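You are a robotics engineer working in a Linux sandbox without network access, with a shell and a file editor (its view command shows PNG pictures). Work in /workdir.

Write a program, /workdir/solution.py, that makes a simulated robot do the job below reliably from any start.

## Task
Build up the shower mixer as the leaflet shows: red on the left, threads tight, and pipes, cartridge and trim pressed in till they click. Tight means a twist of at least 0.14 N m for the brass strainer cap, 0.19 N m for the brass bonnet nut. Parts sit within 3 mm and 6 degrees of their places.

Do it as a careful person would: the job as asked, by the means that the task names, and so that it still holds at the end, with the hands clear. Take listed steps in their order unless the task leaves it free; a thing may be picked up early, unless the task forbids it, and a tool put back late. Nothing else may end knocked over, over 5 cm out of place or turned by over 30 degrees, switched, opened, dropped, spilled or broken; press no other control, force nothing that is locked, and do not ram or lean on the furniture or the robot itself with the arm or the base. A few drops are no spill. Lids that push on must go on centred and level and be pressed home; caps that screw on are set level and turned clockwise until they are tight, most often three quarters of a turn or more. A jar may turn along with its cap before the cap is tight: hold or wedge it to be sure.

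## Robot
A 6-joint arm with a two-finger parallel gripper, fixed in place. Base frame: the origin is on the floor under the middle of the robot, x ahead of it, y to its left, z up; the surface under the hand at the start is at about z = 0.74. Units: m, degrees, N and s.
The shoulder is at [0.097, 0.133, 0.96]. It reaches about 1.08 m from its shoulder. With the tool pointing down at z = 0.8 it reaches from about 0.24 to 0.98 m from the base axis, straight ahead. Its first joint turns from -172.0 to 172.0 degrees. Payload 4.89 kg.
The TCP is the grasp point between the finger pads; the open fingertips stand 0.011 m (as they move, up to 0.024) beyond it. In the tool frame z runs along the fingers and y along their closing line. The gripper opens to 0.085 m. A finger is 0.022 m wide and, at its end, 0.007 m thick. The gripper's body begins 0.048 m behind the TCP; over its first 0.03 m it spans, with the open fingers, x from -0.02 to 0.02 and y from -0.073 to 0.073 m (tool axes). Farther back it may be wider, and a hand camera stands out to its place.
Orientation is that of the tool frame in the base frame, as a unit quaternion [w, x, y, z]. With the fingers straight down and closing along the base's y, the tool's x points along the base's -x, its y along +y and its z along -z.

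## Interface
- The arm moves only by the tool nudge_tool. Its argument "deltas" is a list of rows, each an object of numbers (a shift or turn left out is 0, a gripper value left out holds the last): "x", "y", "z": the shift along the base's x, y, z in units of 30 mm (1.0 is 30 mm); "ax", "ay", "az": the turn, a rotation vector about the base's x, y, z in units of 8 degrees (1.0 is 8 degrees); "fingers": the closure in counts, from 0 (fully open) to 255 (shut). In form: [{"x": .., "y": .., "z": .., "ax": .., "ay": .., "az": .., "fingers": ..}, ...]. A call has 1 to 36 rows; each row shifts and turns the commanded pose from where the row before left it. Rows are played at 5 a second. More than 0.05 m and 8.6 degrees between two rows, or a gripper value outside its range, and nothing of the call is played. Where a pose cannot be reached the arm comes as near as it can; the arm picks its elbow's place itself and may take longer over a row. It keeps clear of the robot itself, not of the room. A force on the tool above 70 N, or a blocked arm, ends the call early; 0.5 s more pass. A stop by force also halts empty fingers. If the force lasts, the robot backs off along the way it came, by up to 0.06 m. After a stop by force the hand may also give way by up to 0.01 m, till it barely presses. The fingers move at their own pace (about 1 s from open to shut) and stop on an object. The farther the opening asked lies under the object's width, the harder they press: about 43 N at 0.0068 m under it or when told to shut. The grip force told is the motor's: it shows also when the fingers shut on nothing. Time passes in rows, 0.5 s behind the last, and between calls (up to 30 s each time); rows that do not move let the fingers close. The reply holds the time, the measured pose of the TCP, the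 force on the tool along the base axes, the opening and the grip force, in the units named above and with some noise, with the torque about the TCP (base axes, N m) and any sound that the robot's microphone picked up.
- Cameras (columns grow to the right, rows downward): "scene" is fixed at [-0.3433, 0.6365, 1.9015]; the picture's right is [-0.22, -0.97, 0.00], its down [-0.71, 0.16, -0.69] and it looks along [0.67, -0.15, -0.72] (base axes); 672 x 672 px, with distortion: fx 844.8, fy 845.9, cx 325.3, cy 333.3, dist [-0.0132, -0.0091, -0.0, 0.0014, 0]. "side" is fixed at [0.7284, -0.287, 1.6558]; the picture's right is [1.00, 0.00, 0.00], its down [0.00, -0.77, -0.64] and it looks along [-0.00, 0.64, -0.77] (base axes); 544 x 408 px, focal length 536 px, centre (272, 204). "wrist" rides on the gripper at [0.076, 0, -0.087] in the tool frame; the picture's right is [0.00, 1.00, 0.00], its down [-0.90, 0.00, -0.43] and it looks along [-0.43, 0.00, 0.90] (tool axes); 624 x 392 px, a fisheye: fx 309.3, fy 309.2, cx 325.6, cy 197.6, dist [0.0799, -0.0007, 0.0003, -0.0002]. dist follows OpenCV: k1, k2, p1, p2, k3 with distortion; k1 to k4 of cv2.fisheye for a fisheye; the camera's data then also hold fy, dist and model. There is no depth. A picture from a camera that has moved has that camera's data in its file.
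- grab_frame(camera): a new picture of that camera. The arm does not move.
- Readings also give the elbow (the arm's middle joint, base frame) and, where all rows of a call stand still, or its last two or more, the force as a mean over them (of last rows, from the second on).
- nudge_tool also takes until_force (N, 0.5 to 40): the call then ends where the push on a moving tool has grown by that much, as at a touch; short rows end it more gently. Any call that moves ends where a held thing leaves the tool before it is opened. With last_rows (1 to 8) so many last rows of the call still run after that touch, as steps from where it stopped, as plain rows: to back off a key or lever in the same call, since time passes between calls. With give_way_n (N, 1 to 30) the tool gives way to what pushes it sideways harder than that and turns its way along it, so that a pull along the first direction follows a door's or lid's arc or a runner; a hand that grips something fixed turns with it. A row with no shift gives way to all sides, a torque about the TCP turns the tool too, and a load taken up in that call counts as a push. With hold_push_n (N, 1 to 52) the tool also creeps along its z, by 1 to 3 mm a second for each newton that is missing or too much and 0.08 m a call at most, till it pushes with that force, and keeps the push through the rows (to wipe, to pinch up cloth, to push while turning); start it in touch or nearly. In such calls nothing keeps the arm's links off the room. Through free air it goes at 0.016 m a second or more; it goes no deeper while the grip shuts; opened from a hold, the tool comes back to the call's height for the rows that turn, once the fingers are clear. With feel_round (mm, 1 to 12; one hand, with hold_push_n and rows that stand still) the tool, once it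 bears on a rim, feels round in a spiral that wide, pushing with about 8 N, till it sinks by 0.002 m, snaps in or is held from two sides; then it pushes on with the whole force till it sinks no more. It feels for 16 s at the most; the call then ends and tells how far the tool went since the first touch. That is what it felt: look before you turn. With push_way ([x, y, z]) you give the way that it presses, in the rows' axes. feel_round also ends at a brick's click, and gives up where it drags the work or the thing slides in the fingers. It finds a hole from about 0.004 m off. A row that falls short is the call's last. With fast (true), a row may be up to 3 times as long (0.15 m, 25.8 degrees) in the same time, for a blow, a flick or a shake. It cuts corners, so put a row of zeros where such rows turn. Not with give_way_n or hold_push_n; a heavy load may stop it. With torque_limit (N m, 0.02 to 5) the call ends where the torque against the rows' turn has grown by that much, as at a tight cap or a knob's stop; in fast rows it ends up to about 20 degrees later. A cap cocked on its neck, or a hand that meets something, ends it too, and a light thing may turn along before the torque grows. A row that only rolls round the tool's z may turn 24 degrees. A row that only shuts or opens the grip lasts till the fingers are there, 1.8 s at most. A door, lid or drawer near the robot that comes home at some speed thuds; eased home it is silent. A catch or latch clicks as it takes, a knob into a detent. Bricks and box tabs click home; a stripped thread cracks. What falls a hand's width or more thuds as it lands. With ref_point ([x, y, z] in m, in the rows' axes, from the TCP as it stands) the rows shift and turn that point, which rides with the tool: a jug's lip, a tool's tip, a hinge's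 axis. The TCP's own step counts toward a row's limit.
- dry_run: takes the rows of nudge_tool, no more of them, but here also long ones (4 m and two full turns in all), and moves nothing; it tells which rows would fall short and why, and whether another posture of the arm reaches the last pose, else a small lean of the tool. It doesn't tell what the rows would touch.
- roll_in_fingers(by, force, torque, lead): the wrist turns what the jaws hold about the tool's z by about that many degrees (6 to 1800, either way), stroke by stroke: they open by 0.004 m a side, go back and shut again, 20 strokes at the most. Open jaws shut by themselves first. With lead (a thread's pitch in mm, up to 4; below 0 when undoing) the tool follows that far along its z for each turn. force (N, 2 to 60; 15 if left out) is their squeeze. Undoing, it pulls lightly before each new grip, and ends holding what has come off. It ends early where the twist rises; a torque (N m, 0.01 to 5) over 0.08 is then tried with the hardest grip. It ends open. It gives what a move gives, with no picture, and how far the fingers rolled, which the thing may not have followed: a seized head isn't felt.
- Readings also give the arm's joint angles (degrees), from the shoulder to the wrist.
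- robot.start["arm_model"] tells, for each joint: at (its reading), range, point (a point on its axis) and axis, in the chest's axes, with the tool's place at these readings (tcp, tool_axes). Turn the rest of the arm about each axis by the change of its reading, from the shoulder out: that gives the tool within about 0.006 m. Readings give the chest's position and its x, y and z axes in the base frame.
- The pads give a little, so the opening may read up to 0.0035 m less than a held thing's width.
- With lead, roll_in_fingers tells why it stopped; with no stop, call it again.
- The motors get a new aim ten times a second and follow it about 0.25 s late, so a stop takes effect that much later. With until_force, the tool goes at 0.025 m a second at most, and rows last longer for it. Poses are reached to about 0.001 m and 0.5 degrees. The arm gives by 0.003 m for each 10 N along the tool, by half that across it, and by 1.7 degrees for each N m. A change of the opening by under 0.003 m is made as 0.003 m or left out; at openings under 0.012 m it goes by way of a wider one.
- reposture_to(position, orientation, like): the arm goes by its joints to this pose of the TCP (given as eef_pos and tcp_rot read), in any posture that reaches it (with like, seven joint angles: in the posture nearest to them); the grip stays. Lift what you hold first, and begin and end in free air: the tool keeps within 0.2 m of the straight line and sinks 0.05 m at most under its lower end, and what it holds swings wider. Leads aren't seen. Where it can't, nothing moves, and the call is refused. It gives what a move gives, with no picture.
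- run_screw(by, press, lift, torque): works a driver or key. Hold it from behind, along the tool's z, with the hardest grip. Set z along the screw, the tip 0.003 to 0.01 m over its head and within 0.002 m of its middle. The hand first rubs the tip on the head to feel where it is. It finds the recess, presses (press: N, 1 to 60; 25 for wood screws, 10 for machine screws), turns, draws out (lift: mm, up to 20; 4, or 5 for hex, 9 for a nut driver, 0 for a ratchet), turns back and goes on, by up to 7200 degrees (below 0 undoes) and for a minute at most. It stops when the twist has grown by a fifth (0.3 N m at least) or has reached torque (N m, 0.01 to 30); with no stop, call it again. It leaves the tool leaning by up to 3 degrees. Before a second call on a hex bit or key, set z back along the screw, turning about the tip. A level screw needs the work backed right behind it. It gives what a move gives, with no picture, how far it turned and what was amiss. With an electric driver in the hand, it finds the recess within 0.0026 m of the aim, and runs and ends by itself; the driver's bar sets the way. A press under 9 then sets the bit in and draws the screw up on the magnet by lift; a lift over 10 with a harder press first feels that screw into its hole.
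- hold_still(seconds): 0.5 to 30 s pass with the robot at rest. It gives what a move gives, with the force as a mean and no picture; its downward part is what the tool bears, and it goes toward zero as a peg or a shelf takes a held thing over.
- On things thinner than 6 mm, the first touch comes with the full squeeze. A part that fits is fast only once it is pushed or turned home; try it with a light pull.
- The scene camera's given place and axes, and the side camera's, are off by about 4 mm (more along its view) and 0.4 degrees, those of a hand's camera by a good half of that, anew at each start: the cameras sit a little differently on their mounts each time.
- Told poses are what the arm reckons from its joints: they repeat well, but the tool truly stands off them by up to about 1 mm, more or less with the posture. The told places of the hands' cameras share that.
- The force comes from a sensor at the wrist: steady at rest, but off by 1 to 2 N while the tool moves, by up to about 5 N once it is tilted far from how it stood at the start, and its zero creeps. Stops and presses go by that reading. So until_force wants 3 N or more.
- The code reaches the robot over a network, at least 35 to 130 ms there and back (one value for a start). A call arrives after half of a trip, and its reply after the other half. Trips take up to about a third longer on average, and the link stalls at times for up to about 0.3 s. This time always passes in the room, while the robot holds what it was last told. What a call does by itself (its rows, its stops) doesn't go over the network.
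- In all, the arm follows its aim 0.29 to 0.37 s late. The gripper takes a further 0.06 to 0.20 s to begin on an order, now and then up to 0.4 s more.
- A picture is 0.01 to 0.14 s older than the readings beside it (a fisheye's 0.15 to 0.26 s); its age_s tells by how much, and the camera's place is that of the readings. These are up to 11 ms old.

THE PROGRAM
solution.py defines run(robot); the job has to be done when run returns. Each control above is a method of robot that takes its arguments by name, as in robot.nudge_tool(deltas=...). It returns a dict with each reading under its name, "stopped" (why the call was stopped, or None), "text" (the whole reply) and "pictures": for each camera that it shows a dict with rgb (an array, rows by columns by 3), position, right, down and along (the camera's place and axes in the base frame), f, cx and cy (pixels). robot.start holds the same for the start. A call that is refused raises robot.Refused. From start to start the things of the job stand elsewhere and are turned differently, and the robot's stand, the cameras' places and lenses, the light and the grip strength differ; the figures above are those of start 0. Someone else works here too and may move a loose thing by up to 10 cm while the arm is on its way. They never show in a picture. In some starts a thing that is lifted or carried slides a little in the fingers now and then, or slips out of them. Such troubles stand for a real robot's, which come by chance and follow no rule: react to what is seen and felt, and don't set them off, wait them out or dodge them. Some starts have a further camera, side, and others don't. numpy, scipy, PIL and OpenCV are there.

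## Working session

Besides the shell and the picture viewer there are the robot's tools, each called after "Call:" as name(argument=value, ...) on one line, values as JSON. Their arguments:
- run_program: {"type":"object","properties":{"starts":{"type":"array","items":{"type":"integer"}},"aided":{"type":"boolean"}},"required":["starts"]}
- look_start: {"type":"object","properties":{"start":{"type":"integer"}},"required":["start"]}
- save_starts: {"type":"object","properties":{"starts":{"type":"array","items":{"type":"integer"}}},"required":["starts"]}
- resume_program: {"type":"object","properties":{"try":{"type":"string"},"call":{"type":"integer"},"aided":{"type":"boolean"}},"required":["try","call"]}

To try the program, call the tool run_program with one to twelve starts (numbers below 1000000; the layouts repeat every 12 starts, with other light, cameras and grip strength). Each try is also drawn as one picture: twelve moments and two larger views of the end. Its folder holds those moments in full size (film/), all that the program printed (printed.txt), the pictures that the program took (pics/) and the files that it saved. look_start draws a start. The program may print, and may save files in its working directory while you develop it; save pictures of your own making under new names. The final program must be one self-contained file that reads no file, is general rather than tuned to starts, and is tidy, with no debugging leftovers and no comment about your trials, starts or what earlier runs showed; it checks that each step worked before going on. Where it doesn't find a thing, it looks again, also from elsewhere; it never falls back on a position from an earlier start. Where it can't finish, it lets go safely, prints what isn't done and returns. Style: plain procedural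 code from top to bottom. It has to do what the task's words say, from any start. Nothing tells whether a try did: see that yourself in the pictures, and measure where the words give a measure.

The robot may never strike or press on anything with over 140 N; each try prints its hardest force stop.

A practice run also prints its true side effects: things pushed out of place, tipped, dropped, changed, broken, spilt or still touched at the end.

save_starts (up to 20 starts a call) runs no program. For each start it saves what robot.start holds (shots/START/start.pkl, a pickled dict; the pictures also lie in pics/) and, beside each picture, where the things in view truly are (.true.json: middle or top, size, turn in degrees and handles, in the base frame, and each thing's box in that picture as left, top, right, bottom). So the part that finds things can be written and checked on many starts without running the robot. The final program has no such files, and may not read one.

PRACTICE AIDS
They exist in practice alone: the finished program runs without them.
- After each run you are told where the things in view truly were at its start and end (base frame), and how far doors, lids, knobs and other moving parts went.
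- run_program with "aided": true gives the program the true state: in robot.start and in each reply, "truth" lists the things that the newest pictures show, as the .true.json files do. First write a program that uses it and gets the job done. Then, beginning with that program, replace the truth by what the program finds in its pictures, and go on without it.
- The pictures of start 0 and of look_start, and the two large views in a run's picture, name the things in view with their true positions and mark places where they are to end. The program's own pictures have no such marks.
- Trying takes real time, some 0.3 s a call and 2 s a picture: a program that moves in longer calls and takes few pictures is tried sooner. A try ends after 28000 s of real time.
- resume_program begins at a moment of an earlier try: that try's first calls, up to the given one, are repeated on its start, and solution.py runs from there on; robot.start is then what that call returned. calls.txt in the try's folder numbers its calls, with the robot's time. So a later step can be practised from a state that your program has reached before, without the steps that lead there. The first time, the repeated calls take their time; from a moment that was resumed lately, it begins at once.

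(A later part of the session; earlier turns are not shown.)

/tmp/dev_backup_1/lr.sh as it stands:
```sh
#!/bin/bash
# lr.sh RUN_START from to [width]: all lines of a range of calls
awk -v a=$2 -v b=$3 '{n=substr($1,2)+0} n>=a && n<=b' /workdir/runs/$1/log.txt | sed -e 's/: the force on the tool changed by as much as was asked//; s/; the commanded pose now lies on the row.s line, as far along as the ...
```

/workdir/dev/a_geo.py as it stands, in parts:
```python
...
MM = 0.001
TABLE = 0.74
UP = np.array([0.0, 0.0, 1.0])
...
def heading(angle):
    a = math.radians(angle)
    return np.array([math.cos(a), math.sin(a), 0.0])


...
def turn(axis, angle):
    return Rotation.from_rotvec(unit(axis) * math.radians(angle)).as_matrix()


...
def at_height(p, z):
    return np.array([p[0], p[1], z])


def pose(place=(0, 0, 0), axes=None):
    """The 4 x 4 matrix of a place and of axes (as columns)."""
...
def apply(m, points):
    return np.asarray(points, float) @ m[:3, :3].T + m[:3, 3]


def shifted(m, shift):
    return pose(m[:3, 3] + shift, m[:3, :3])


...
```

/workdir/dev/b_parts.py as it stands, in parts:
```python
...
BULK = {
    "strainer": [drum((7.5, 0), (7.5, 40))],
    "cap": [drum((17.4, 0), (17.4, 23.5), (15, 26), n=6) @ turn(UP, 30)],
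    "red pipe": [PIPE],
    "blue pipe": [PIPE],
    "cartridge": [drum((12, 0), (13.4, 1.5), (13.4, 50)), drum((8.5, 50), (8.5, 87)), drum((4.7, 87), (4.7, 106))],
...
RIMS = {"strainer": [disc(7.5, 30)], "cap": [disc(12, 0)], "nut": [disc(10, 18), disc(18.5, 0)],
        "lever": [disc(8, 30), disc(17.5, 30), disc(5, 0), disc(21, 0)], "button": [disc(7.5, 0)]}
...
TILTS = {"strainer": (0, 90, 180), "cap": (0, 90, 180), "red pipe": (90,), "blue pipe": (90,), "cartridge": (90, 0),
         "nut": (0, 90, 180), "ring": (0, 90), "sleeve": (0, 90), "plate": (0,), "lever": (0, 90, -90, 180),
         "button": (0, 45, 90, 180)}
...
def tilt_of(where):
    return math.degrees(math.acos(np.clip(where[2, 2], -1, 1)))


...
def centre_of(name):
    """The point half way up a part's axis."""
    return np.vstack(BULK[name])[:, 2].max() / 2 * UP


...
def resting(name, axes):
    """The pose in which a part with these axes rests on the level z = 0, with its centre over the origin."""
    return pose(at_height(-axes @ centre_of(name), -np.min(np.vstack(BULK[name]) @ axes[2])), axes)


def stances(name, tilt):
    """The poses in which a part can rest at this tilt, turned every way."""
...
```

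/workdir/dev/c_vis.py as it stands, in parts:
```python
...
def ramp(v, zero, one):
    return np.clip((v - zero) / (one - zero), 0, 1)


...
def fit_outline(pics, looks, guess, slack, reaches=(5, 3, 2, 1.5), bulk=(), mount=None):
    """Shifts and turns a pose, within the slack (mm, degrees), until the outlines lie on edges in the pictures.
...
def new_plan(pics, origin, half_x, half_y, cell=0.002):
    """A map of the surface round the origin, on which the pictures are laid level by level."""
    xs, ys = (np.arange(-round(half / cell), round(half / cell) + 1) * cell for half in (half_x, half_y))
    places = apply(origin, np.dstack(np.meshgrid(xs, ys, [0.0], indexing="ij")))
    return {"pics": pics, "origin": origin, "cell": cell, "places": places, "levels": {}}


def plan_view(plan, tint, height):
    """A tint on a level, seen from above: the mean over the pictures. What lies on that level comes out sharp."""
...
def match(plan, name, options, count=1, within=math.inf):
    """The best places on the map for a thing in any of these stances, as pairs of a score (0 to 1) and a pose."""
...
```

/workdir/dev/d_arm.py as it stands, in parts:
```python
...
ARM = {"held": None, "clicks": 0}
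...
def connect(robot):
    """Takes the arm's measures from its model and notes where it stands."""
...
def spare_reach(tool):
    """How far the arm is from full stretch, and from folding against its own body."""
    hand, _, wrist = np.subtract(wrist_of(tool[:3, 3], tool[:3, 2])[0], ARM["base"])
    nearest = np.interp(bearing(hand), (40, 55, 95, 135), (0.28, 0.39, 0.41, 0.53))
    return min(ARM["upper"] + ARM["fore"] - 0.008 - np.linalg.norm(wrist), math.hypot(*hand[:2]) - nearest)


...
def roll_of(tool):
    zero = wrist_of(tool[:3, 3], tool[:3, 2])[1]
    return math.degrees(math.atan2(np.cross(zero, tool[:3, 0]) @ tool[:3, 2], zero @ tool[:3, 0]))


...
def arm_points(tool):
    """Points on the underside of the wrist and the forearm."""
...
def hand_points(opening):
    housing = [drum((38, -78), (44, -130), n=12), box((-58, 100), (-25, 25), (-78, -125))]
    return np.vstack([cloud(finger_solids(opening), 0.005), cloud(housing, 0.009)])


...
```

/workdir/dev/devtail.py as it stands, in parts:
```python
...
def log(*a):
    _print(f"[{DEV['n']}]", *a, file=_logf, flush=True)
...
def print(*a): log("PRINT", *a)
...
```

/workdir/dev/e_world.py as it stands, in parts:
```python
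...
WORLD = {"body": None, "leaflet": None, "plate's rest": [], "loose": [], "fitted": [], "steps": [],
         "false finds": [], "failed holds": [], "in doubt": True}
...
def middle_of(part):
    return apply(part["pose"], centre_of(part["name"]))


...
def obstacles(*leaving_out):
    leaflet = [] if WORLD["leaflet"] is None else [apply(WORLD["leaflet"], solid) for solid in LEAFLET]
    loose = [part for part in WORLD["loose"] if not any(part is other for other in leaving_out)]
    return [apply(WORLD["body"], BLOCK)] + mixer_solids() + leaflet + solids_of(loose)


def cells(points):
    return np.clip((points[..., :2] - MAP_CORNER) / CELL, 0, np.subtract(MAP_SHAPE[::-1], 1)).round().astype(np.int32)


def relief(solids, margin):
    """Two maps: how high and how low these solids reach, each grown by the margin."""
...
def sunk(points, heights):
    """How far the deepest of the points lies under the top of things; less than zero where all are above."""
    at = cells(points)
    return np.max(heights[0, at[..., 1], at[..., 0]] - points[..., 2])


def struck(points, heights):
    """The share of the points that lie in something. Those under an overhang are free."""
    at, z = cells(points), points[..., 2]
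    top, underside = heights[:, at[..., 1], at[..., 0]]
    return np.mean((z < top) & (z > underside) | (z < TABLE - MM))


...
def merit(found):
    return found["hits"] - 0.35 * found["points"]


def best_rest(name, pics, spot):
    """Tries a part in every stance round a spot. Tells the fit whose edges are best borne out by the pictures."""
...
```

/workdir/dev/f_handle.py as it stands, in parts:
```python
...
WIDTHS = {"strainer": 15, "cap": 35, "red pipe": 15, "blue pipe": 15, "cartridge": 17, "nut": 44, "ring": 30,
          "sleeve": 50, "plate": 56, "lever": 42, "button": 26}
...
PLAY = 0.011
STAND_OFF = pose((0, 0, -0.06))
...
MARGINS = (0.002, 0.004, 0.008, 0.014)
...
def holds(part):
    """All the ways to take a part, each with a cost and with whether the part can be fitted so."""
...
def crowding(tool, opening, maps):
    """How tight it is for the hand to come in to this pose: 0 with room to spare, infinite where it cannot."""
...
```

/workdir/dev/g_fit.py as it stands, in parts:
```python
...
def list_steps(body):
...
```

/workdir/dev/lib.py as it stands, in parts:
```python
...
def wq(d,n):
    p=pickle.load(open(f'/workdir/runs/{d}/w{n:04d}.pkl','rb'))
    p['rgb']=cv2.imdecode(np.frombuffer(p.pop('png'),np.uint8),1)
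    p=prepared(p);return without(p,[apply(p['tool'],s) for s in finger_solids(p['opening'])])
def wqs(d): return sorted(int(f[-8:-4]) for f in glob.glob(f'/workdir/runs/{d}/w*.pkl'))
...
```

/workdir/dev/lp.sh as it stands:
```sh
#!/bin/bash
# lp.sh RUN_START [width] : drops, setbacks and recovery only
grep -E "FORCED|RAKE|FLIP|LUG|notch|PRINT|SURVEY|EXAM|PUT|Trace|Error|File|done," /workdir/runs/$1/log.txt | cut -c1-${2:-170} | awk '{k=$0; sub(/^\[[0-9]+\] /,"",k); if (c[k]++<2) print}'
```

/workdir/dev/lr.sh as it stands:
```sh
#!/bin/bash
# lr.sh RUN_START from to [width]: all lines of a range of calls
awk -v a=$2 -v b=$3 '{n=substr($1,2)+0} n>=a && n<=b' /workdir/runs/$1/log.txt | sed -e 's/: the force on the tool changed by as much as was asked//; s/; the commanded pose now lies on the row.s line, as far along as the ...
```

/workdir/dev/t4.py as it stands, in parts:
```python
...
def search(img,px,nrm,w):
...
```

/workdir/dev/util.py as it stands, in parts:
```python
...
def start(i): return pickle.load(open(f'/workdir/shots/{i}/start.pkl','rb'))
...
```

```bash
cd /workdir/dev; for n in 123 125 126 127 128 129 130 131 133; do echo "== $n"; ./lp.sh 030_start$n 170 | awk '/FORCED/{f=1} f' | head -14; grep LOST ../runs/030_start$n/log.txt | cut -c1-200; done
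```

```text
== 123
[396] FORCED DROP sleeve at [20, 87, 205]
[397] PRINT Fitting the sleeve: the sleeve slipped out of the fingers.
[423] SURVEY missing [] found [('sleeve', [77, 213, 25], 90), ('button', [-26, 86, 8], 0)] []
[431] EXAM sleeve [76, 209, 25] tilt 90 q 0.63 true-own [-0.1, -0.3, -0.0] tilt 90
[439] EXAM button [-26, 87, 11] tilt 45 q 0.67 true-own [-0.1, -0.5, -0.0] tilt 45
[439] RAKE sleeve [76, 209, 25] 90
[468] SURVEY missing [] found [('sleeve', [68, 211, 25], 90)] []
[476] EXAM sleeve [62, 211, 25] tilt 90 q 0.67 true-own [0.0, -0.3, 0.2] tilt 90
[476] RAKE sleeve [62, 211, 25] 90
[505] SURVEY missing [] found [('sleeve', [55, 216, 25], 90)] []
[513] EXAM sleeve [46, 211, 25] tilt 90 q 0.61 true-own [-0.5, -0.5, -0.0] tilt 90
[513] RAKE sleeve [46, 211, 25] 90
[542] SURVEY missing [] found [('sleeve', [40, 212, 25], 90)] []
[550] EXAM sleeve [32, 212, 25] tilt 90 q 0.63 true-own [-0.3, -0.1, 0.0] tilt 90
[923] LOST [('chrome sleeve', [-30, 212, 25], 90)]
== 125
[478] FORCED DROP plate at [2, -56, 202]
[479] PRINT Fitting the plate: the plate slipped out of the fingers.
[513] SURVEY missing ['plate'] found [] [('chrome trim plate', [0, -126, 47], 28)]
[537] SURVEY missing ['plate'] found [] [('chrome trim plate', [0, -126, 47], 28)]
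[561] PRINT The plate is nowhere to be seen.
[570] PRINT Not fitted: plate, lever, button
[570] done, real s 1327 sim 1174.3
[569] LOST [('chrome trim plate', [0, -126, 47], 28)]
== 126
[465] FORCED DROP plate at [-30, -118, 192]
[466] PRINT Fitting the plate: the plate slipped out of the fingers.
[492] SURVEY missing ['plate'] found [] [('chrome trim plate', [-40, -141, 42], 23)]
[516] SURVEY missing ['plate'] found [] [('chrome trim plate', [-40, -141, 42], 23)]
[540] PRINT The plate is nowhere to be seen.
[549] PRINT Not fitted: plate, lever, button
[549] done, real s 1366 sim 1161.1
[548] LOST [('chrome trim plate', [-40, -141, 42], 23)]
== 127
[501] FORCED DROP plate at [-41, -116, 193]
[502] PRINT Fitting the plate: the plate slipped out of the fingers.
[528] SURVEY missing [] found [('plate', [-50, -160, 10], 0)] []
[536] EXAM plate [-51, -160, 10] tilt 0 q 0.66 true-own [-0.7, 0.3, 0.0] tilt 0 dyaw -0.3
[585] PUT [340, -80, 0] tilt 0
[601] FORCED DROP lever at [3, -37, 207]
[602] PRINT Fitting the lever: the lever slipped out of the fingers.
[633] SURVEY missing [] found [('lever', [75, -261, 14], 180)] []
[641] EXAM lever [76, -259, 15] tilt 0 q 0.58 true-own [-0.6, 0.2, 0.0] tilt 0 dyaw 0.1
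[680] PRINT Fitting the lever: the lever does not go in.
[681] PUT [-80, -220, 0] tilt 0
[697] EXAM lever [-80, -220, 15] tilt 0 q 0.53 true-own [-0.2, 0.4, -0.0] tilt 0 dyaw 0.0
[752] PUT [180, -100, 0] tilt 0
[767] FORCED DROP button at [-5, -18, 215]
[854] LOST [('white lever button', [-36, -41, 121], 180)]
== 128
[488] FORCED DROP plate at [-54, -140, 177]
[489] PRINT Fitting the plate: the plate slipped out of the fingers.
[515] SURVEY missing [] found [('plate', [-69, -168, 10], 1)] []
[523] EXAM plate [-70, -167, 10] tilt 0 q 0.64 true-own [0.4, 0.3, -0.0] tilt 0 dyaw 0.1
[568] FORCED DROP lever at [10, -16, 206]
[572] PRINT Fitting the lever: the hand did not get to its place.
[572] PUT [-80, -220, 0] tilt 0
[603] SURVEY missing ['lever'] found [] [('shower lever', [-70, -250, 15], 0)]
[627] SURVEY missing [] found [('lever', [586, -374, 21], 90)] []
[635] EXAM lever [609, -385, 21] tilt 90 q 0.11 true-own [-688.5, 226.1, -1.4] tilt 0
[659] SURVEY missing ['lever'] found [] [('shower lever', [-70, -250, 15], 0)]
[683] SURVEY missing [] found [('lever', [-79, -223, 21], 90)] []
[691] EXAM lever [-80, -219, 15] tilt 0 q 0.54 true-own [0.5, -0.3, -0.0] tilt 0 dyaw 0.3
[730] FORCED DROP button at [23, -45, 214]
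[818] LOST [('white lever button', [1069, -936, -727], 90)]
== 129
[549] FORCED DROP plate at [-36, 140, 166]
[550] PRINT Fitting the plate: the plate slipped out of the fingers.
[576] SURVEY missing [] found [('plate', [-61, 155, 11], 1)] []
[584] EXAM plate [-61, 156, 10] tilt 0 q 0.68 true-own [1.0, -0.0, 0.0] tilt 0 dyaw -0.4
[628] FORCED DROP lever at [35, 29, 207]
[629] PRINT Fitting the lever: the lever slipped out of the fingers.
[663] SURVEY missing [] found [('lever', [586, -380, 21], 90)] []
[671] EXAM lever [563, -394, 21] tilt 90 q 0.14 true-own [29.6, -631.9, -108.7] tilt 0
[696] SURVEY missing ['lever'] found [] [('shower lever', [51, 14, 128], 0)]
[720] SURVEY missing [] found [('lever', [-466, -380, 15], 180)] []
[728] EXAM lever [-490, -394, 21] tilt 90 q 0.15 true-own [547.1, 444.4, -85.6] tilt 0
[752] SURVEY missing ['lever'] found [] [('shower lever', [51, 14, 128], 0)]
[776] SURVEY missing [] found [('lever', [283, 382, 21], 90)] []
[784] EXAM lever [277, 355, 21] tilt 90 q 0.21 true-own [-188.2, 165.6, -374.0] tilt 0
[1168] LOST [('shower lever', [51, 14, 128], 0)]
== 130
[555] FORCED DROP plate at [-19, -51, 203]
[556] PRINT Fitting the plate: the plate slipped out of the fingers.
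[588] SURVEY missing ['plate'] found [] [('chrome trim plate', [-22, -74, 80], 63)]
[612] SURVEY missing ['plate'] found [] [('chrome trim plate', [-22, -74, 80], 63)]
[636] PRINT The plate is nowhere to be seen.
[645] PRINT Not fitted: plate, lever, button
[645] done, real s 1455 sim 1330.5
[644] LOST [('chrome trim plate', [-22, -74, 80], 63)]
== 131
[574] FORCED DROP lever at [56, 39, 189]
[575] PRINT Fitting the lever: the lever slipped out of the fingers.
[601] SURVEY missing [] found [('lever', [186, 23, 21], 90)] []
[609] EXAM lever [185, 25, 21] tilt 90 q 0.54 true-own [-0.0, 1.4, -0.6] tilt 90
[609] RAKE lever [185, 25, 21] 90
[639] SURVEY missing [] found [('lever', [185, 25, 21], 90)] []
[647] EXAM lever [185, 25, 21] tilt 90 q 0.58 true-own [-0.1, 1.7, -0.6] tilt 90
[647] RAKE lever [185, 25, 21] 90
[676] SURVEY missing [] found [('lever', [185, 25, 21], 90)] []
[684] EXAM lever [185, 25, 21] tilt 90 q 0.55 true-own [-0.1, 1.7, -0.6] tilt 90
[721] EXAM lever [185, 25, 21] tilt 90 q 0.54 true-own [-0.1, 1.8, -0.6] tilt 90
[757] EXAM lever [185, 24, 21] tilt 90 q 0.57 true-own [0.0, 1.7, -0.6] tilt 90
[757] RAKE lever [185, 24, 21] 90
[787] SURVEY missing [] found [('lever', [185, 24, 21], 90)] []
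[6179] LOST [('shower lever', [207, 1, 16], 90)]
== 133
[659] FORCED DROP lever at [50, -80, 190]
[660] PRINT Fitting the lever: the lever slipped out of the fingers.
[686] SURVEY missing [] found [('lever', [97, -101, 15], 180)] []
[694] EXAM lever [97, -102, 20] tilt 90 q 0.60 true-own [-0.7, -1.1, -1.4] tilt 90
[694] RAKE lever [97, -102, 20] 90
[723] SURVEY missing [] found [('lever', [97, -102, 20], 90)] []
[731] EXAM lever [96, -102, 21] tilt 90 q 0.61 true-own [-0.5, -0.4, -0.6] tilt 90
[731] RAKE lever [96, -102, 21] 90
[760] SURVEY missing [] found [('lever', [96, -102, 21], 90)] []
[768] EXAM lever [96, -102, 21] tilt 90 q 0.62 true-own [-0.5, -0.2, -0.6] tilt 90
[768] RAKE lever [96, -102, 21] 90
[797] SURVEY missing [] found [('lever', [96, -102, 21], 90)] []
[805] EXAM lever [96, -102, 21] tilt 90 q 0.57 true-own [-0.7, -0.4, -0.6] tilt 90
[842] EXAM lever [96, -102, 21] tilt 90 q 0.62 true-own [-0.4, -0.3, -0.6] tilt 90
[6263] LOST [('shower lever', [114, -77, 16], 90)]
```

```bash
cd /workdir/dev; cat > t43.py <<'E'
from lib import *
import sys
rows=[]
for d in sys.argv[1:]:
    ns=wqs(d)[-4:]
    rows.append(np.hstack([cv2.resize(wq(d,n)['rgb'][:300,130:520],None,fx=1,fy=1) for n in ns]))
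cv2.imwrite('/workdir/pics/a.png',np.vstack(rows)[...,::-1])
E
python t43.py 030_start125 030_start130 030_start127 030_start129
```

```text
(no output)
```

View /workdir/pics/a.png

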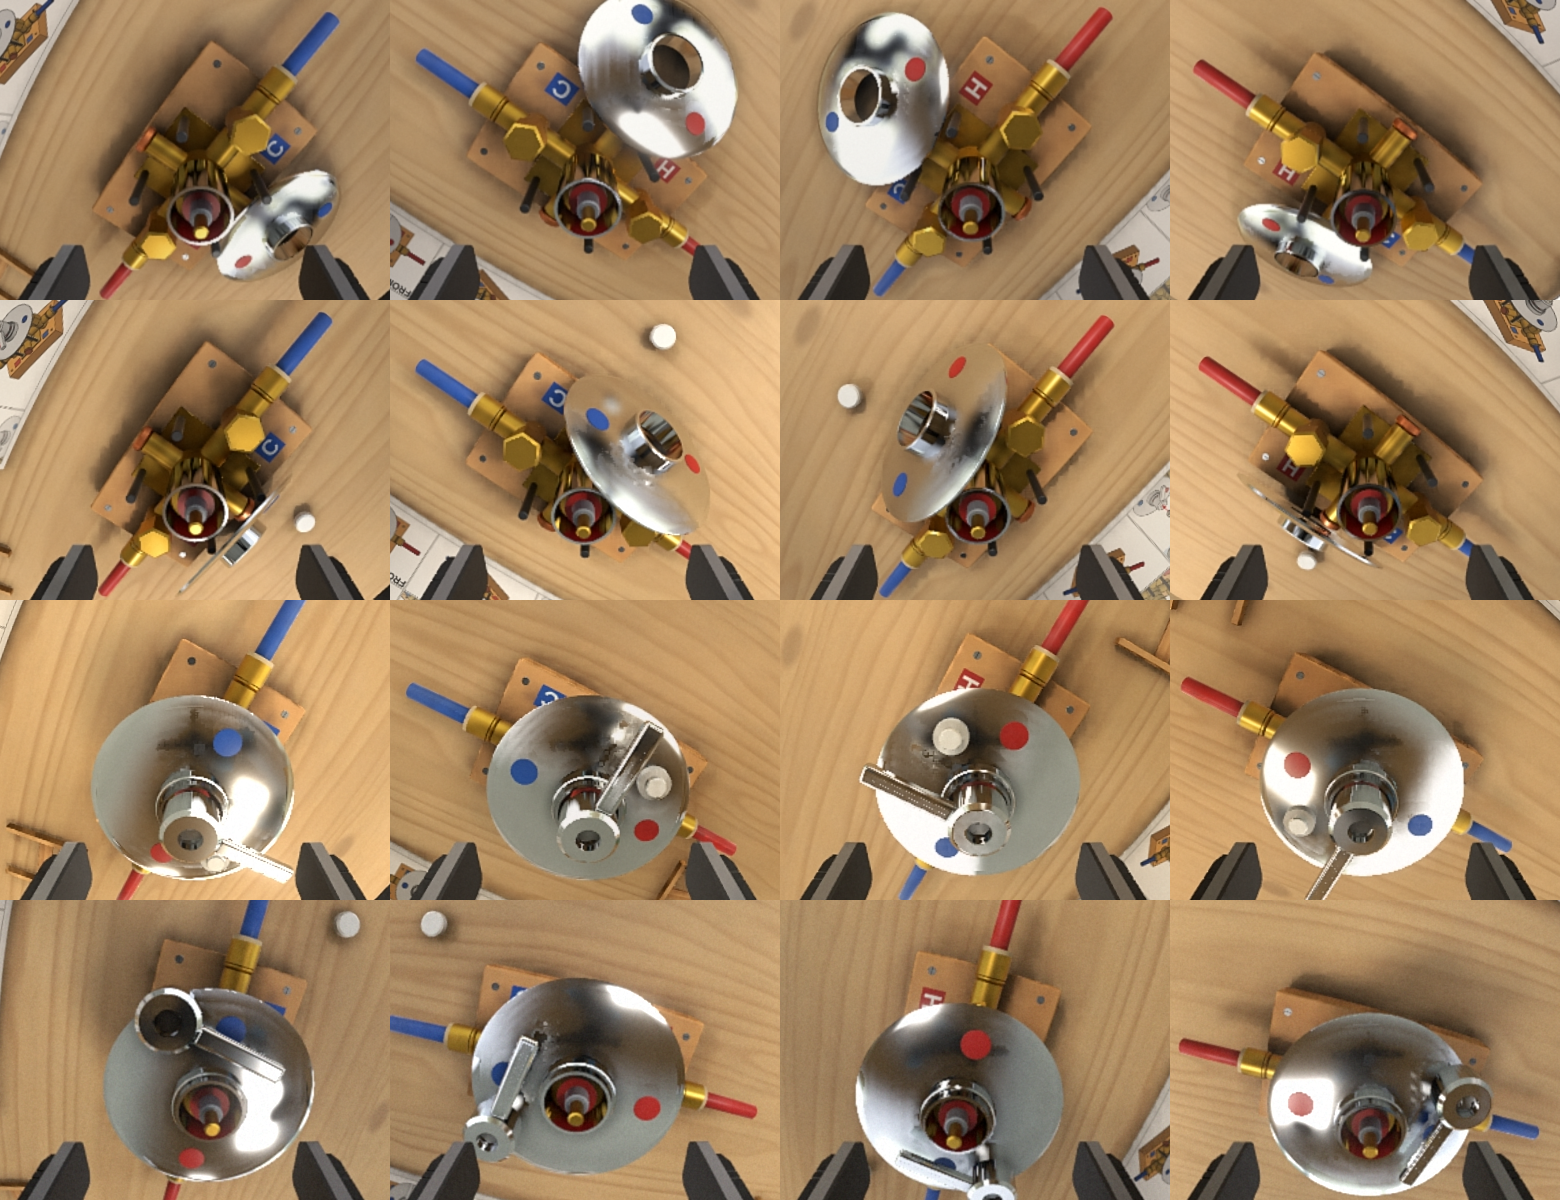

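```bash
cd /workdir/dev; ./lr.sh 030_start131 609 616 170; echo; ./lr.sh 030_start133 694 700 170; echo; ./lr.sh 030_start123 439 446 170; grep -E "PRINT" ../runs/030_start131/log.txt | sed 's/^\[[0-9]*\] //' | sort | uniq -c; grep -E "PRINT" ../runs/030_start133/log.txt | sed 's/^\[[0-9]*\] //' | sort | uniq -c;  grep -E "PRINT" ../runs/030_start123/log.txt | sed 's/^\[[0-9]*\] //' | sort | uniq -c
cat > t44.py <<'E'
from lib import *
import sys
rows=[]
for a in sys.argv[1:]:
    d,n=a.split(':');ns=[k for k in wqs(d) if k<=int(n)][-4:]
    rows.append(np.hstack([wq(d,k)['rgb'][:250,160:490] for k in ns]))
cv2.imwrite('/workdir/pics/a.png',np.vstack(rows)[...,::-1])
E
python t44.py 030_start131:609 030_start133:694 030_start123:431 030_start128:691
```

```text
[609]    pic 609
[609] EXAM lever [185,25,21] tilt 90 q 0.54 true-own [-0.0,1.4,-0.6] tilt 90
[609] RAKE lever [185,25,21] 90
[610]  n13 t 1259.2 [275.7,0.8,87.6] F [-0.9,-1.5,0.6] Mz 0.02 op 0.0 46.4 q7 74.8
[611]  n3 t 1260.4 [276.1,-1.3,87.4] F [-0.9,-1.4,0.4] Mz -0.01 op 0.0 46.9 q7 74.2
[612]  n3 t 1261.7 [274.8,-1.1,87.4] F [-0.9,-1.6,0.4] Mz 0.03 op 0.0 46.5 q7 74.5
[613]  n13 until_force=6 t 1264.9 [275.2,-1.0,27.4] F [-1.0,-1.3,0.6] Mz 0.03 op 0.0 46.6 q7 74.5
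[614]  n16 until_force=12 t 1268.8 [231.6,10.6,27.1] F [-0.6,-1.3,0.3] Mz 0.02 op 0.0 46.6 q7 77.8
[615]  n5 t 1270.4 [231.2,10.5,87.6] F [-0.8,-1.3,0.1] Mz -0.02 op 0.0 46.2 q7 77.8
[616]  n24 t 1275.9 [-412.9,-235.8,293.4] F [-1.3,-1.4,0.3] Mz 0.02 op 85.1 0.1 q7 -0.1

[694]    pic 694
[694] EXAM lever [97,-102,20] tilt 90 q 0.60 true-own [-0.7,-1.1,-1.4] tilt 90
[694] RAKE lever [97,-102,20] 90
[695]  n32 t 1486.8 [189.0,-59.0,85.8] F [0.3,-0.4,-0.1] Mz 0.02 op 0.0 52.6 q7 -71.2
[696]  n3 t 1488.1 [190.2,-58.6,86.8] F [0.4,-0.3,0.1] Mz 0.0 op 0.0 53.5 q7 -71.1
[697]  n13 until_force=6 t 1491.5 [181.2,-47.1,28.0] F [0.7,-0.3,0.2] Mz 0.03 op 0.0 52.7 q7 -69.8
[698]  n13 until_force=12 t 1494.8 [154.0,-67.9,28.2] F [0.6,-0.2,-0.1] Mz 0.01 op 0.0 53.1 q7 -68.6
[699]  n5 t 1496.5 [162.2,-79.5,86.2] F [0.1,-0.0,-0.6] Mz 0.0 op 0.0 52.8 q7 -70.0
[700]  n21 t 1501.5 [-409.2,-236.8,292.0] F [0.4,-0.6,-0.3] Mz 0.0 op 85.1 0.0 q7 -0.5

[439]    pic 439
[439] EXAM button [-26,87,11] tilt 45 q 0.67 true-own [-0.1,-0.5,-0.0] tilt 45
[439] RAKE sleeve [76,209,25] 90
[440]  n23 t 960.6 [140.7,164.9,83.1] F [-0.3,-2.0,-0.2] Mz -0.08 op 0.0 32.1 q7 -20.9
[441]  n3 t 962.0 [137.2,165.9,82.5] F [-0.1,-2.8,-0.1] Mz -0.06 op 0.0 32.6 q7 -20.7
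[442]  n14 until_force=6 t 965.5 [134.0,193.4,29.5] F [-0.6,-2.5,0.0] Mz -0.1 op 0.0 31.6 q7 -20.0
[443]  n13 until_force=12 t 968.9 [98.4,189.4,30.2] F [0.2,-2.9,1.5] Mz -0.08 op 0.0 32.6 q7 -17.6
[444]  n6 t 970.8 [102.1,162.8,82.6] F [-0.6,-1.9,-1.0] Mz -0.09 op 0.0 32.2 q7 -18.3
[445]  n22 t 976.0 [-408.7,-233.1,293.6] F [-0.6,-0.2,-0.0] Mz 0.01 op 85.2 0.1 q7 -0.4
[446]    pic 446
     15 PRINT Fitting the lever: no good hold of the lever was found.
      1 PRINT Fitting the lever: the lever slipped out of the fingers.
      1 PRINT Not fitted: lever, button
      2 PRINT Fitting the cartridge: the cartridge slipped out of the fingers.
     15 PRINT Fitting the lever: no good hold of the lever was found.
      1 PRINT Fitting the lever: the lever slipped out of the fingers.
      1 PRINT Fitting the plate: the plate is no longer where it was.
      1 PRINT Not fitted: lever, button
     15 PRINT Fitting the sleeve: the hand cannot get at the sleeve.
      1 PRINT Fitting the sleeve: the sleeve slipped out of the fingers.
      1 PRINT Not fitted: sleeve, plate, lever, button
```

View /workdir/pics/a.png

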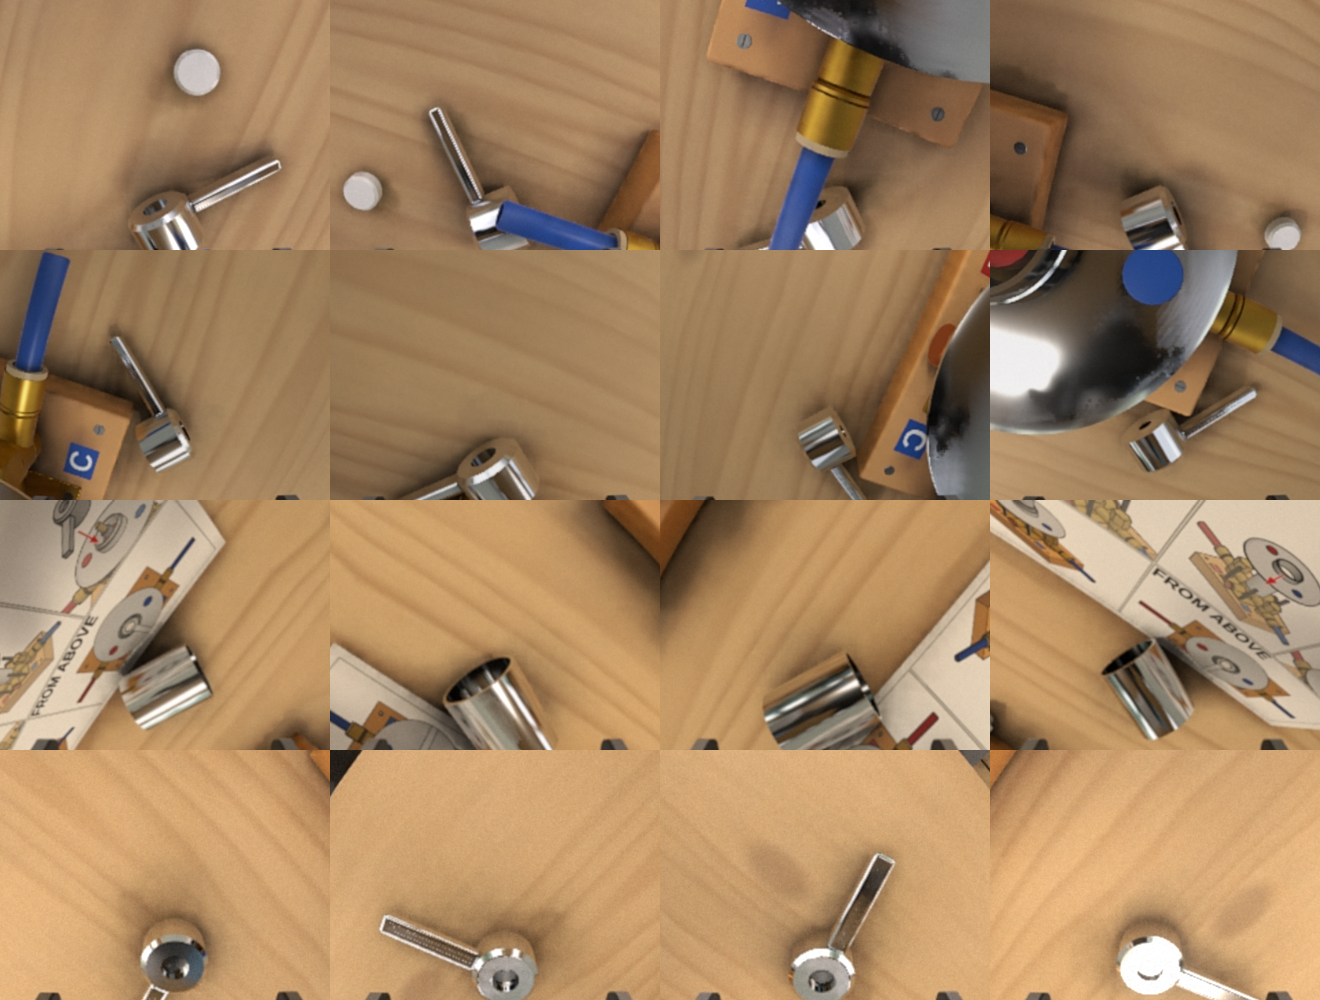

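```bash
cd /workdir/dev; python - <<'E'
import re,glob,numpy as np
out=[];N=0
for f in sorted(glob.glob('/workdir/runs/0[12][0-9]_*/log.txt')+glob.glob('/workdir/runs/030_*/log.txt')):
    L=open(f).read().split('\n')
    if not any('FELT' in l for l in L): continue
    N+=1
    for i,l in enumerate(L):
        m=re.search(r'Fitting the .*: the (.*) slipped out',l)
        if m and not any('FORCED DROP' in x for x in L[max(0,i-4):i]):
            a=[x for x in L[:i] if re.match(r'\[\d+\]    \. ',x)][-1]
            p=eval(re.search(r't [\d.]+ (\[[^\]]*\])',a).group(1))
            out.append((m.group(1),[round(v) for v in p]))
print(N,len(out))
import collections
d=collections.defaultdict(list)
for n,p in out:d[n].append(p)
for n in d:print(n,sorted(d[n],key=lambda p:np.hypot(p[0],p[1])))
E
```

```text
94 46
cartridge [[-132, -58, 137], [-64, -158, 167], [-170, -99, 117], [-202, -47, 174], [-195, -107, 119], [-208, -126, 116], [-242, -147, 58], [-247, -154, 103], [-279, -111, 128], [-286, -138, 103], [-288, -156, 81], [-331, -158, 76]]
button [[-40, 105, 178], [28, -114, 39], [28, -114, 37], [167, -2, 169], [336, -1, 86]]
strainer [[90, 0, 152], [-87, 32, 162], [-147, -53, 121], [166, 71, 106], [163, 93, 54], [-279, -19, 70]]
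red pipe [[-181, -2, 110]]
nut [[69, 54, 147], [140, -102, 95], [169, 98, 68], [289, -92, 94], [233, -242, 52], [348, -111, 73]]
sleeve [[23, -115, 95], [152, 101, 145], [251, -16, 120], [292, -4, 124], [300, 10, 82], [369, 92, 109]]
plate [[-197, 88, 52], [-80, -243, 154], [-428, 195, 50]]
lever [[74, -187, 80], [81, -216, 63], [291, -69, 72]]
cap [[-142, 42, 118], [238, -64, 80]]
ring [[32, 108, 96], [236, 41, 73]]
```

```bash
cd /workdir/dev; cat >> lib.py <<'E'
class _R: pass
def rebuild(d,upto,nfit):
    """WORLD and ARM as in run d with the 4 pictures up to call upto"""
    r=_R();r.start=start(int(d.split('start')[1])%12);ARM['held']=None;connect(r)
    P=[wq(d,n) for n in [k for k in wqs(d) if k<=upto][-4:]]
    WORLD['body']=P[0]['body'];ARM['mount']=P[0]['mount'];WORLD['steps']=list_steps(WORLD['body']);WORLD['fitted']=WORLD['steps'][:nfit]
    W=pickle.load(open(f"/tmp/world{12+int(d.split('start')[1])%12}.pkl",'rb'))
    WORLD['leaflet']=W['leaflet'];WORLD["plate's rest"]=W.get("plate's rest",[]);WORLD['loose']=[];WORLD['failed holds']=[];WORLD['false finds']=[]
    return P
def B(p): return np.round(1000*apply(np.linalg.inv(WORLD['body']),p)).astype(int).tolist()
def why(part):
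    maps=[relief(obstacles(part),m) for m in MARGINS];op=WIDTHS[part['name']]*MM+PLAY
    for c,h,*_ in holds(part):
        t=part['pose']@h;hand=apply(t,hand_points(round(op,3)))
        print(round(c,1),'z',(t[:3,2]@WORLD['body'][:3,:3]).round(2),'crowd',crowding(t,op,maps),'spare',round(min(spare_reach(t),spare_reach(t@STAND_OFF)),3),'roll',round(roll_of(t)),'low',round((hand[:,2].min()-TABLE)*1000,1),'arm',round(sunk(arm_points(t),maps[-1]),3),'struck',struck(hand,maps[0])>0)
E
cat > t45.py <<'E'
from lib import *
P=rebuild('030_start123',431,9)
f=best_rest('sleeve',P,apply(WORLD['body'],(.076,.21,0)))
part={'name':'sleeve','pose':f['pose'],'sure':True};WORLD['loose']=[part]
print(B(middle_of(part)),(f['pose'][:3,2]@WORLD['body'][:3,:3]).round(2),B(ARM['base']),B(WORLD['leaflet'][:3,3]));why(part)
E
python t45.py | grep -v "spare -0.[01][1-9]" | head -30
```

```text
[76, 209, 25] [-0.93  0.38 -0.01] [92, -668, 220] [-14, 236, 0]
0.0 z [ 0. -0. -1.] crowd inf spare 0.025 roll 106 low 20.5 arm -0.158 struck True
0.0 z [ 0. -0. -1.] crowd inf spare 0.025 roll -74 low 20.5 arm -0.158 struck True
2.0 z [ 0. -0. -1.] crowd inf spare 0.033 roll 104 low 20.7 arm -0.158 struck True
2.0 z [ 0. -0. -1.] crowd inf spare 0.033 roll -76 low 20.7 arm -0.158 struck True
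1.8 z [-0.22  0.09 -0.97] crowd inf spare 0.056 roll 102 low 18.0 arm -0.176 struck True
1.8 z [ 0.22 -0.09 -0.97] crowd inf spare -0.009 roll -70 low 18.0 arm -0.097 struck True
3.8 z [-0.22  0.09 -0.97] crowd inf spare 0.062 roll 100 low 18.2 arm -0.178 struck True
3.8 z [ 0.22 -0.09 -0.97] crowd inf spare 0.0 roll -71 low 18.2 arm -0.124 struck True
1.8 z [ 0.22 -0.09 -0.97] crowd inf spare -0.009 roll 110 low 18.0 arm -0.097 struck True
1.8 z [-0.22  0.09 -0.97] crowd inf spare 0.056 roll -78 low 18.0 arm -0.176 struck True
3.8 z [ 0.22 -0.09 -0.97] crowd inf spare 0.0 roll 109 low 18.2 arm -0.124 struck True
3.8 z [-0.22  0.09 -0.97] crowd inf spare 0.062 roll -80 low 18.2 arm -0.178 struck True
3.4 z [-0.42  0.17 -0.89] crowd inf spare 0.075 roll 99 low 16.0 arm -0.139 struck True
5.4 z [-0.42  0.17 -0.89] crowd inf spare 0.081 roll 97 low 16.1 arm -0.14 struck True
3.4 z [-0.42  0.17 -0.89] crowd inf spare 0.075 roll -81 low 16.0 arm -0.139 struck True
5.4 z [-0.42  0.17 -0.89] crowd inf spare 0.081 roll -83 low 16.1 arm -0.14 struck True
5.0 z [-0.6   0.24 -0.77] crowd inf spare 0.089 roll 96 low 14.4 arm -0.107 struck True
7.0 z [-0.6   0.24 -0.77] crowd inf spare 0.094 roll 94 low 14.6 arm -0.109 struck True
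5.0 z [-0.6   0.24 -0.77] crowd inf spare 0.089 roll -84 low 14.4 arm -0.107 struck True
7.0 z [-0.6   0.24 -0.77] crowd inf spare 0.094 roll -86 low 14.6 arm -0.109 struck True
6.2 z [-0.71  0.29 -0.64] crowd inf spare 0.095 roll 94 low 13.5 arm -0.077 struck True
6.2 z [ 0.71 -0.29 -0.64] crowd inf spare -0.107 roll -52 low 13.5 arm 0.093 struck True
8.2 z [-0.71  0.29 -0.64] crowd inf spare 0.099 roll 91 low 13.7 arm -0.08 struck True
6.2 z [ 0.71 -0.29 -0.64] crowd inf spare -0.107 roll 128 low 7.6 arm 0.093 struck True
6.2 z [-0.71  0.29 -0.64] crowd inf spare 0.095 roll -86 low 7.6 arm -0.077 struck True
8.2 z [-0.71  0.29 -0.64] crowd inf spare 0.099 roll -89 low 7.7 arm -0.08 struck True
```

```bash
cd /workdir/dev
cat > t46.py <<'E'
from lib import *
import sys,time
def add_edge(pic):
    logs=np.log(pic['smooth']+30)
    g=np.sqrt(sum((cv2.Sobel(logs,-1,*d)**2).mean(-1) for d in ((1,0),(0,1))))/8
    e=ramp(g,0.01,0.06).astype(np.float32)
    pic['tints']={'edge':cv2.GaussianBlur(e,(0,0),1)-cv2.GaussianBlur(e,(0,0),5)};return pic
def frame_of(name):
    pts=np.vstack([s if len(s)>8 else np.linspace(s[:4],s[4:],8).reshape(-1,3) for s in BULK[name]+RIMS.get(name,[])])
    return pts[::max(len(pts)//70,1)|1]
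def trace(pics,name,spot,options):
    plan=new_plan(pics,pose(at_height(spot,TABLE)),0.22,0.22,0.002)
    levels=np.arange(0,0.2,0.004)
    tops=relief(obstacles(),0.002)[0][tuple(cells(plan['places']).T[::-1])].T-TABLE
    V=np.array([plan_view(plan,'edge',l)*(l>tops) for l in levels],np.float32)
    found=[];pts=frame_of(name);m=45
    for st in options:
        idx=(apply(st,pts)/(0.002,0.002,0.004)).round().astype(int)+(m,m,0)
        nz=1 if name=='plate' else len(levels)-idx[:,2].max()
        S=sum(V[k:k+nz,i:i+221-2*m,j:j+221-2*m] for i,j,k in idx)/len(idx)
        k,i,j=np.unravel_index(S.argmax(),S.shape)
        found.append((S.max(),shifted(st,plan['places'][i+m,j+m]+levels[k]*UP)))
    return sorted(found,key=lambda e:-e[0])
NF={'plate':10,'lever':11,'button':12,'cap':2,'ring':8,'strainer':0}
for a in sys.argv[1:]:
    n,name,x,y=a.split(':');d='030_start'+n
    P=[add_edge(p) for p in rebuild(d,99999,NF[name])];t0=time.time()
    tr=[o for o in P[-1]['truth']+P[0]['truth']+P[1]['truth'] if o['name'].endswith(name)][:1]
    if name=='plate': options=[resting(name,turn(heading(a),t)) for t in range(6,80,6) for a in range(0,360,int(400/t**.9)if t<60 else 10)]
    else: options=[s for t in TILTS[name] for s in stances(name,t)]
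    F=trace(P,name,apply(WORLD['body'],(int(x)*MM,int(y)*MM,0)),options)
    print(a,len(options),round(time.time()-t0),[(B(np.array(o['centre'])),o['tilt']) for o in tr])
    E=[(None,s) for s in BULK[name]+RIMS.get(name,[])]
    for s,w in F[:5]:
        f=fit_outline(P,E,w,(4,4,4,10,10,10),(9,6,4,2),BULK[name])
        print('   ',round(s,3),B(apply(w,centre_of(name))),round(tilt_of(w)),'->',B(apply(f['pose'],centre_of(name))),round(tilt_of(f['pose'])),round(f['quality'],2),f['hits'],round(merit(f)))
E
python t46.py 125:plate:0:-56 126:plate:-30:-100 130:plate:-19:-51 127:button:0:0 129:lever:35:29 128:button:23:-45
```

```text
125:plate:0:-56 323 1 [([0, -126, 47], 28)]
    0.099 [1, -125, 44] 24 -> [0, -127, 46] 28 0.57 362 140
    0.087 [0, -127, 51] 30 -> [0, -126, 47] 29 0.5 318 97
    0.083 [0, -127, 44] 24 -> [0, -127, 46] 28 0.57 364 142
    0.081 [0, -124, 44] 24 -> [0, -126, 40] 21 0.21 141 -96
    0.076 [0, -124, 51] 30 -> [0, -126, 41] 21 0.18 124 -112
126:plate:-30:-100 323 1 [([-40, -141, 42], 23)]
    0.127 [-37, -141, 44] 24 -> [-39, -142, 41] 25 0.58 330 131
    0.088 [-38, -142, 36] 18 -> [-39, -143, 38] 8 0.27 162 -50
    0.088 [-40, -138, 44] 24 -> [-39, -142, 41] 25 0.59 335 136
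    0.085 [-37, -138, 51] 30 -> [-39, -142, 41] 25 0.58 330 131
    0.081 [-37, -141, 44] 24 -> [-38, -143, 40] 26 0.18 109 -103
130:plate:-19:-51 323 1 [([-22, -74, 80], 63)]
    0.066 [-18, -72, 82] 66 -> [-21, -74, 80] 64 0.47 331 83
    0.063 [-20, -72, 79] 60 -> [-21, -73, 78] 65 0.39 277 30
    0.06 [-22, -71, 82] 66 -> [-21, -74, 79] 64 0.47 330 82
    0.055 [-22, -71, 84] 72 -> [-22, -71, 79] 66 0.35 249 2
    0.054 [-22, -68, 79] 60 -> [-22, -70, 74] 61 0.22 151 -90
127:button:0:0 122 2 [([-36, -41, 121], 180)]
    0.127 [-74, -54, 181] 90 -> [-75, -53, 191] 94 0.22 50 -30
    0.122 [-88, -54, 181] 90 -> [-90, -54, 180] 93 0.19 50 -41
    0.12 [-128, 104, 183] 45 -> [-129, 103, 183] 48 0.2 19 -14
    0.118 [-128, 104, 183] 45 -> [-128, 104, 182] 46 0.17 16 -17
    0.117 [-124, 102, 183] 45 -> [-123, 98, 186] 51 0.24 33 -16
129:lever:35:29 240 4 [([51, 13, 128], 0)]
    0.146 [58, 43, 131] 0 -> [58, 44, 128] 0 0.5 398 117
    0.143 [58, 43, 131] 0 -> [58, 44, 128] 0 0.49 408 119
    0.143 [58, 43, 131] 0 -> [58, 44, 128] 1 0.49 396 114
    0.142 [58, 43, 131] 0 -> [57, 44, 129] 4 0.44 375 80
    0.142 [58, 43, 131] 0 -> [58, 44, 128] 1 0.51 428 137
128:button:23:-45 122 2 [([1069, -936, -727], 90)]
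    0.131 [21, -78, 177] 90 -> [19, -77, 168] 90 0.26 52 -18
    0.13 [22, -229, 175] 45 -> [21, -233, 171] 50 0.25 18 -7
    0.13 [21, -78, 181] 90 -> [21, -77, 179] 87 0.24 50 -22
    0.12 [22, -229, 175] 45 -> [21, -227, 181] 28 0.15 8 -11
    0.118 [22, -229, 175] 45 -> [23, -229, 175] 47 0.34 24 -1
```

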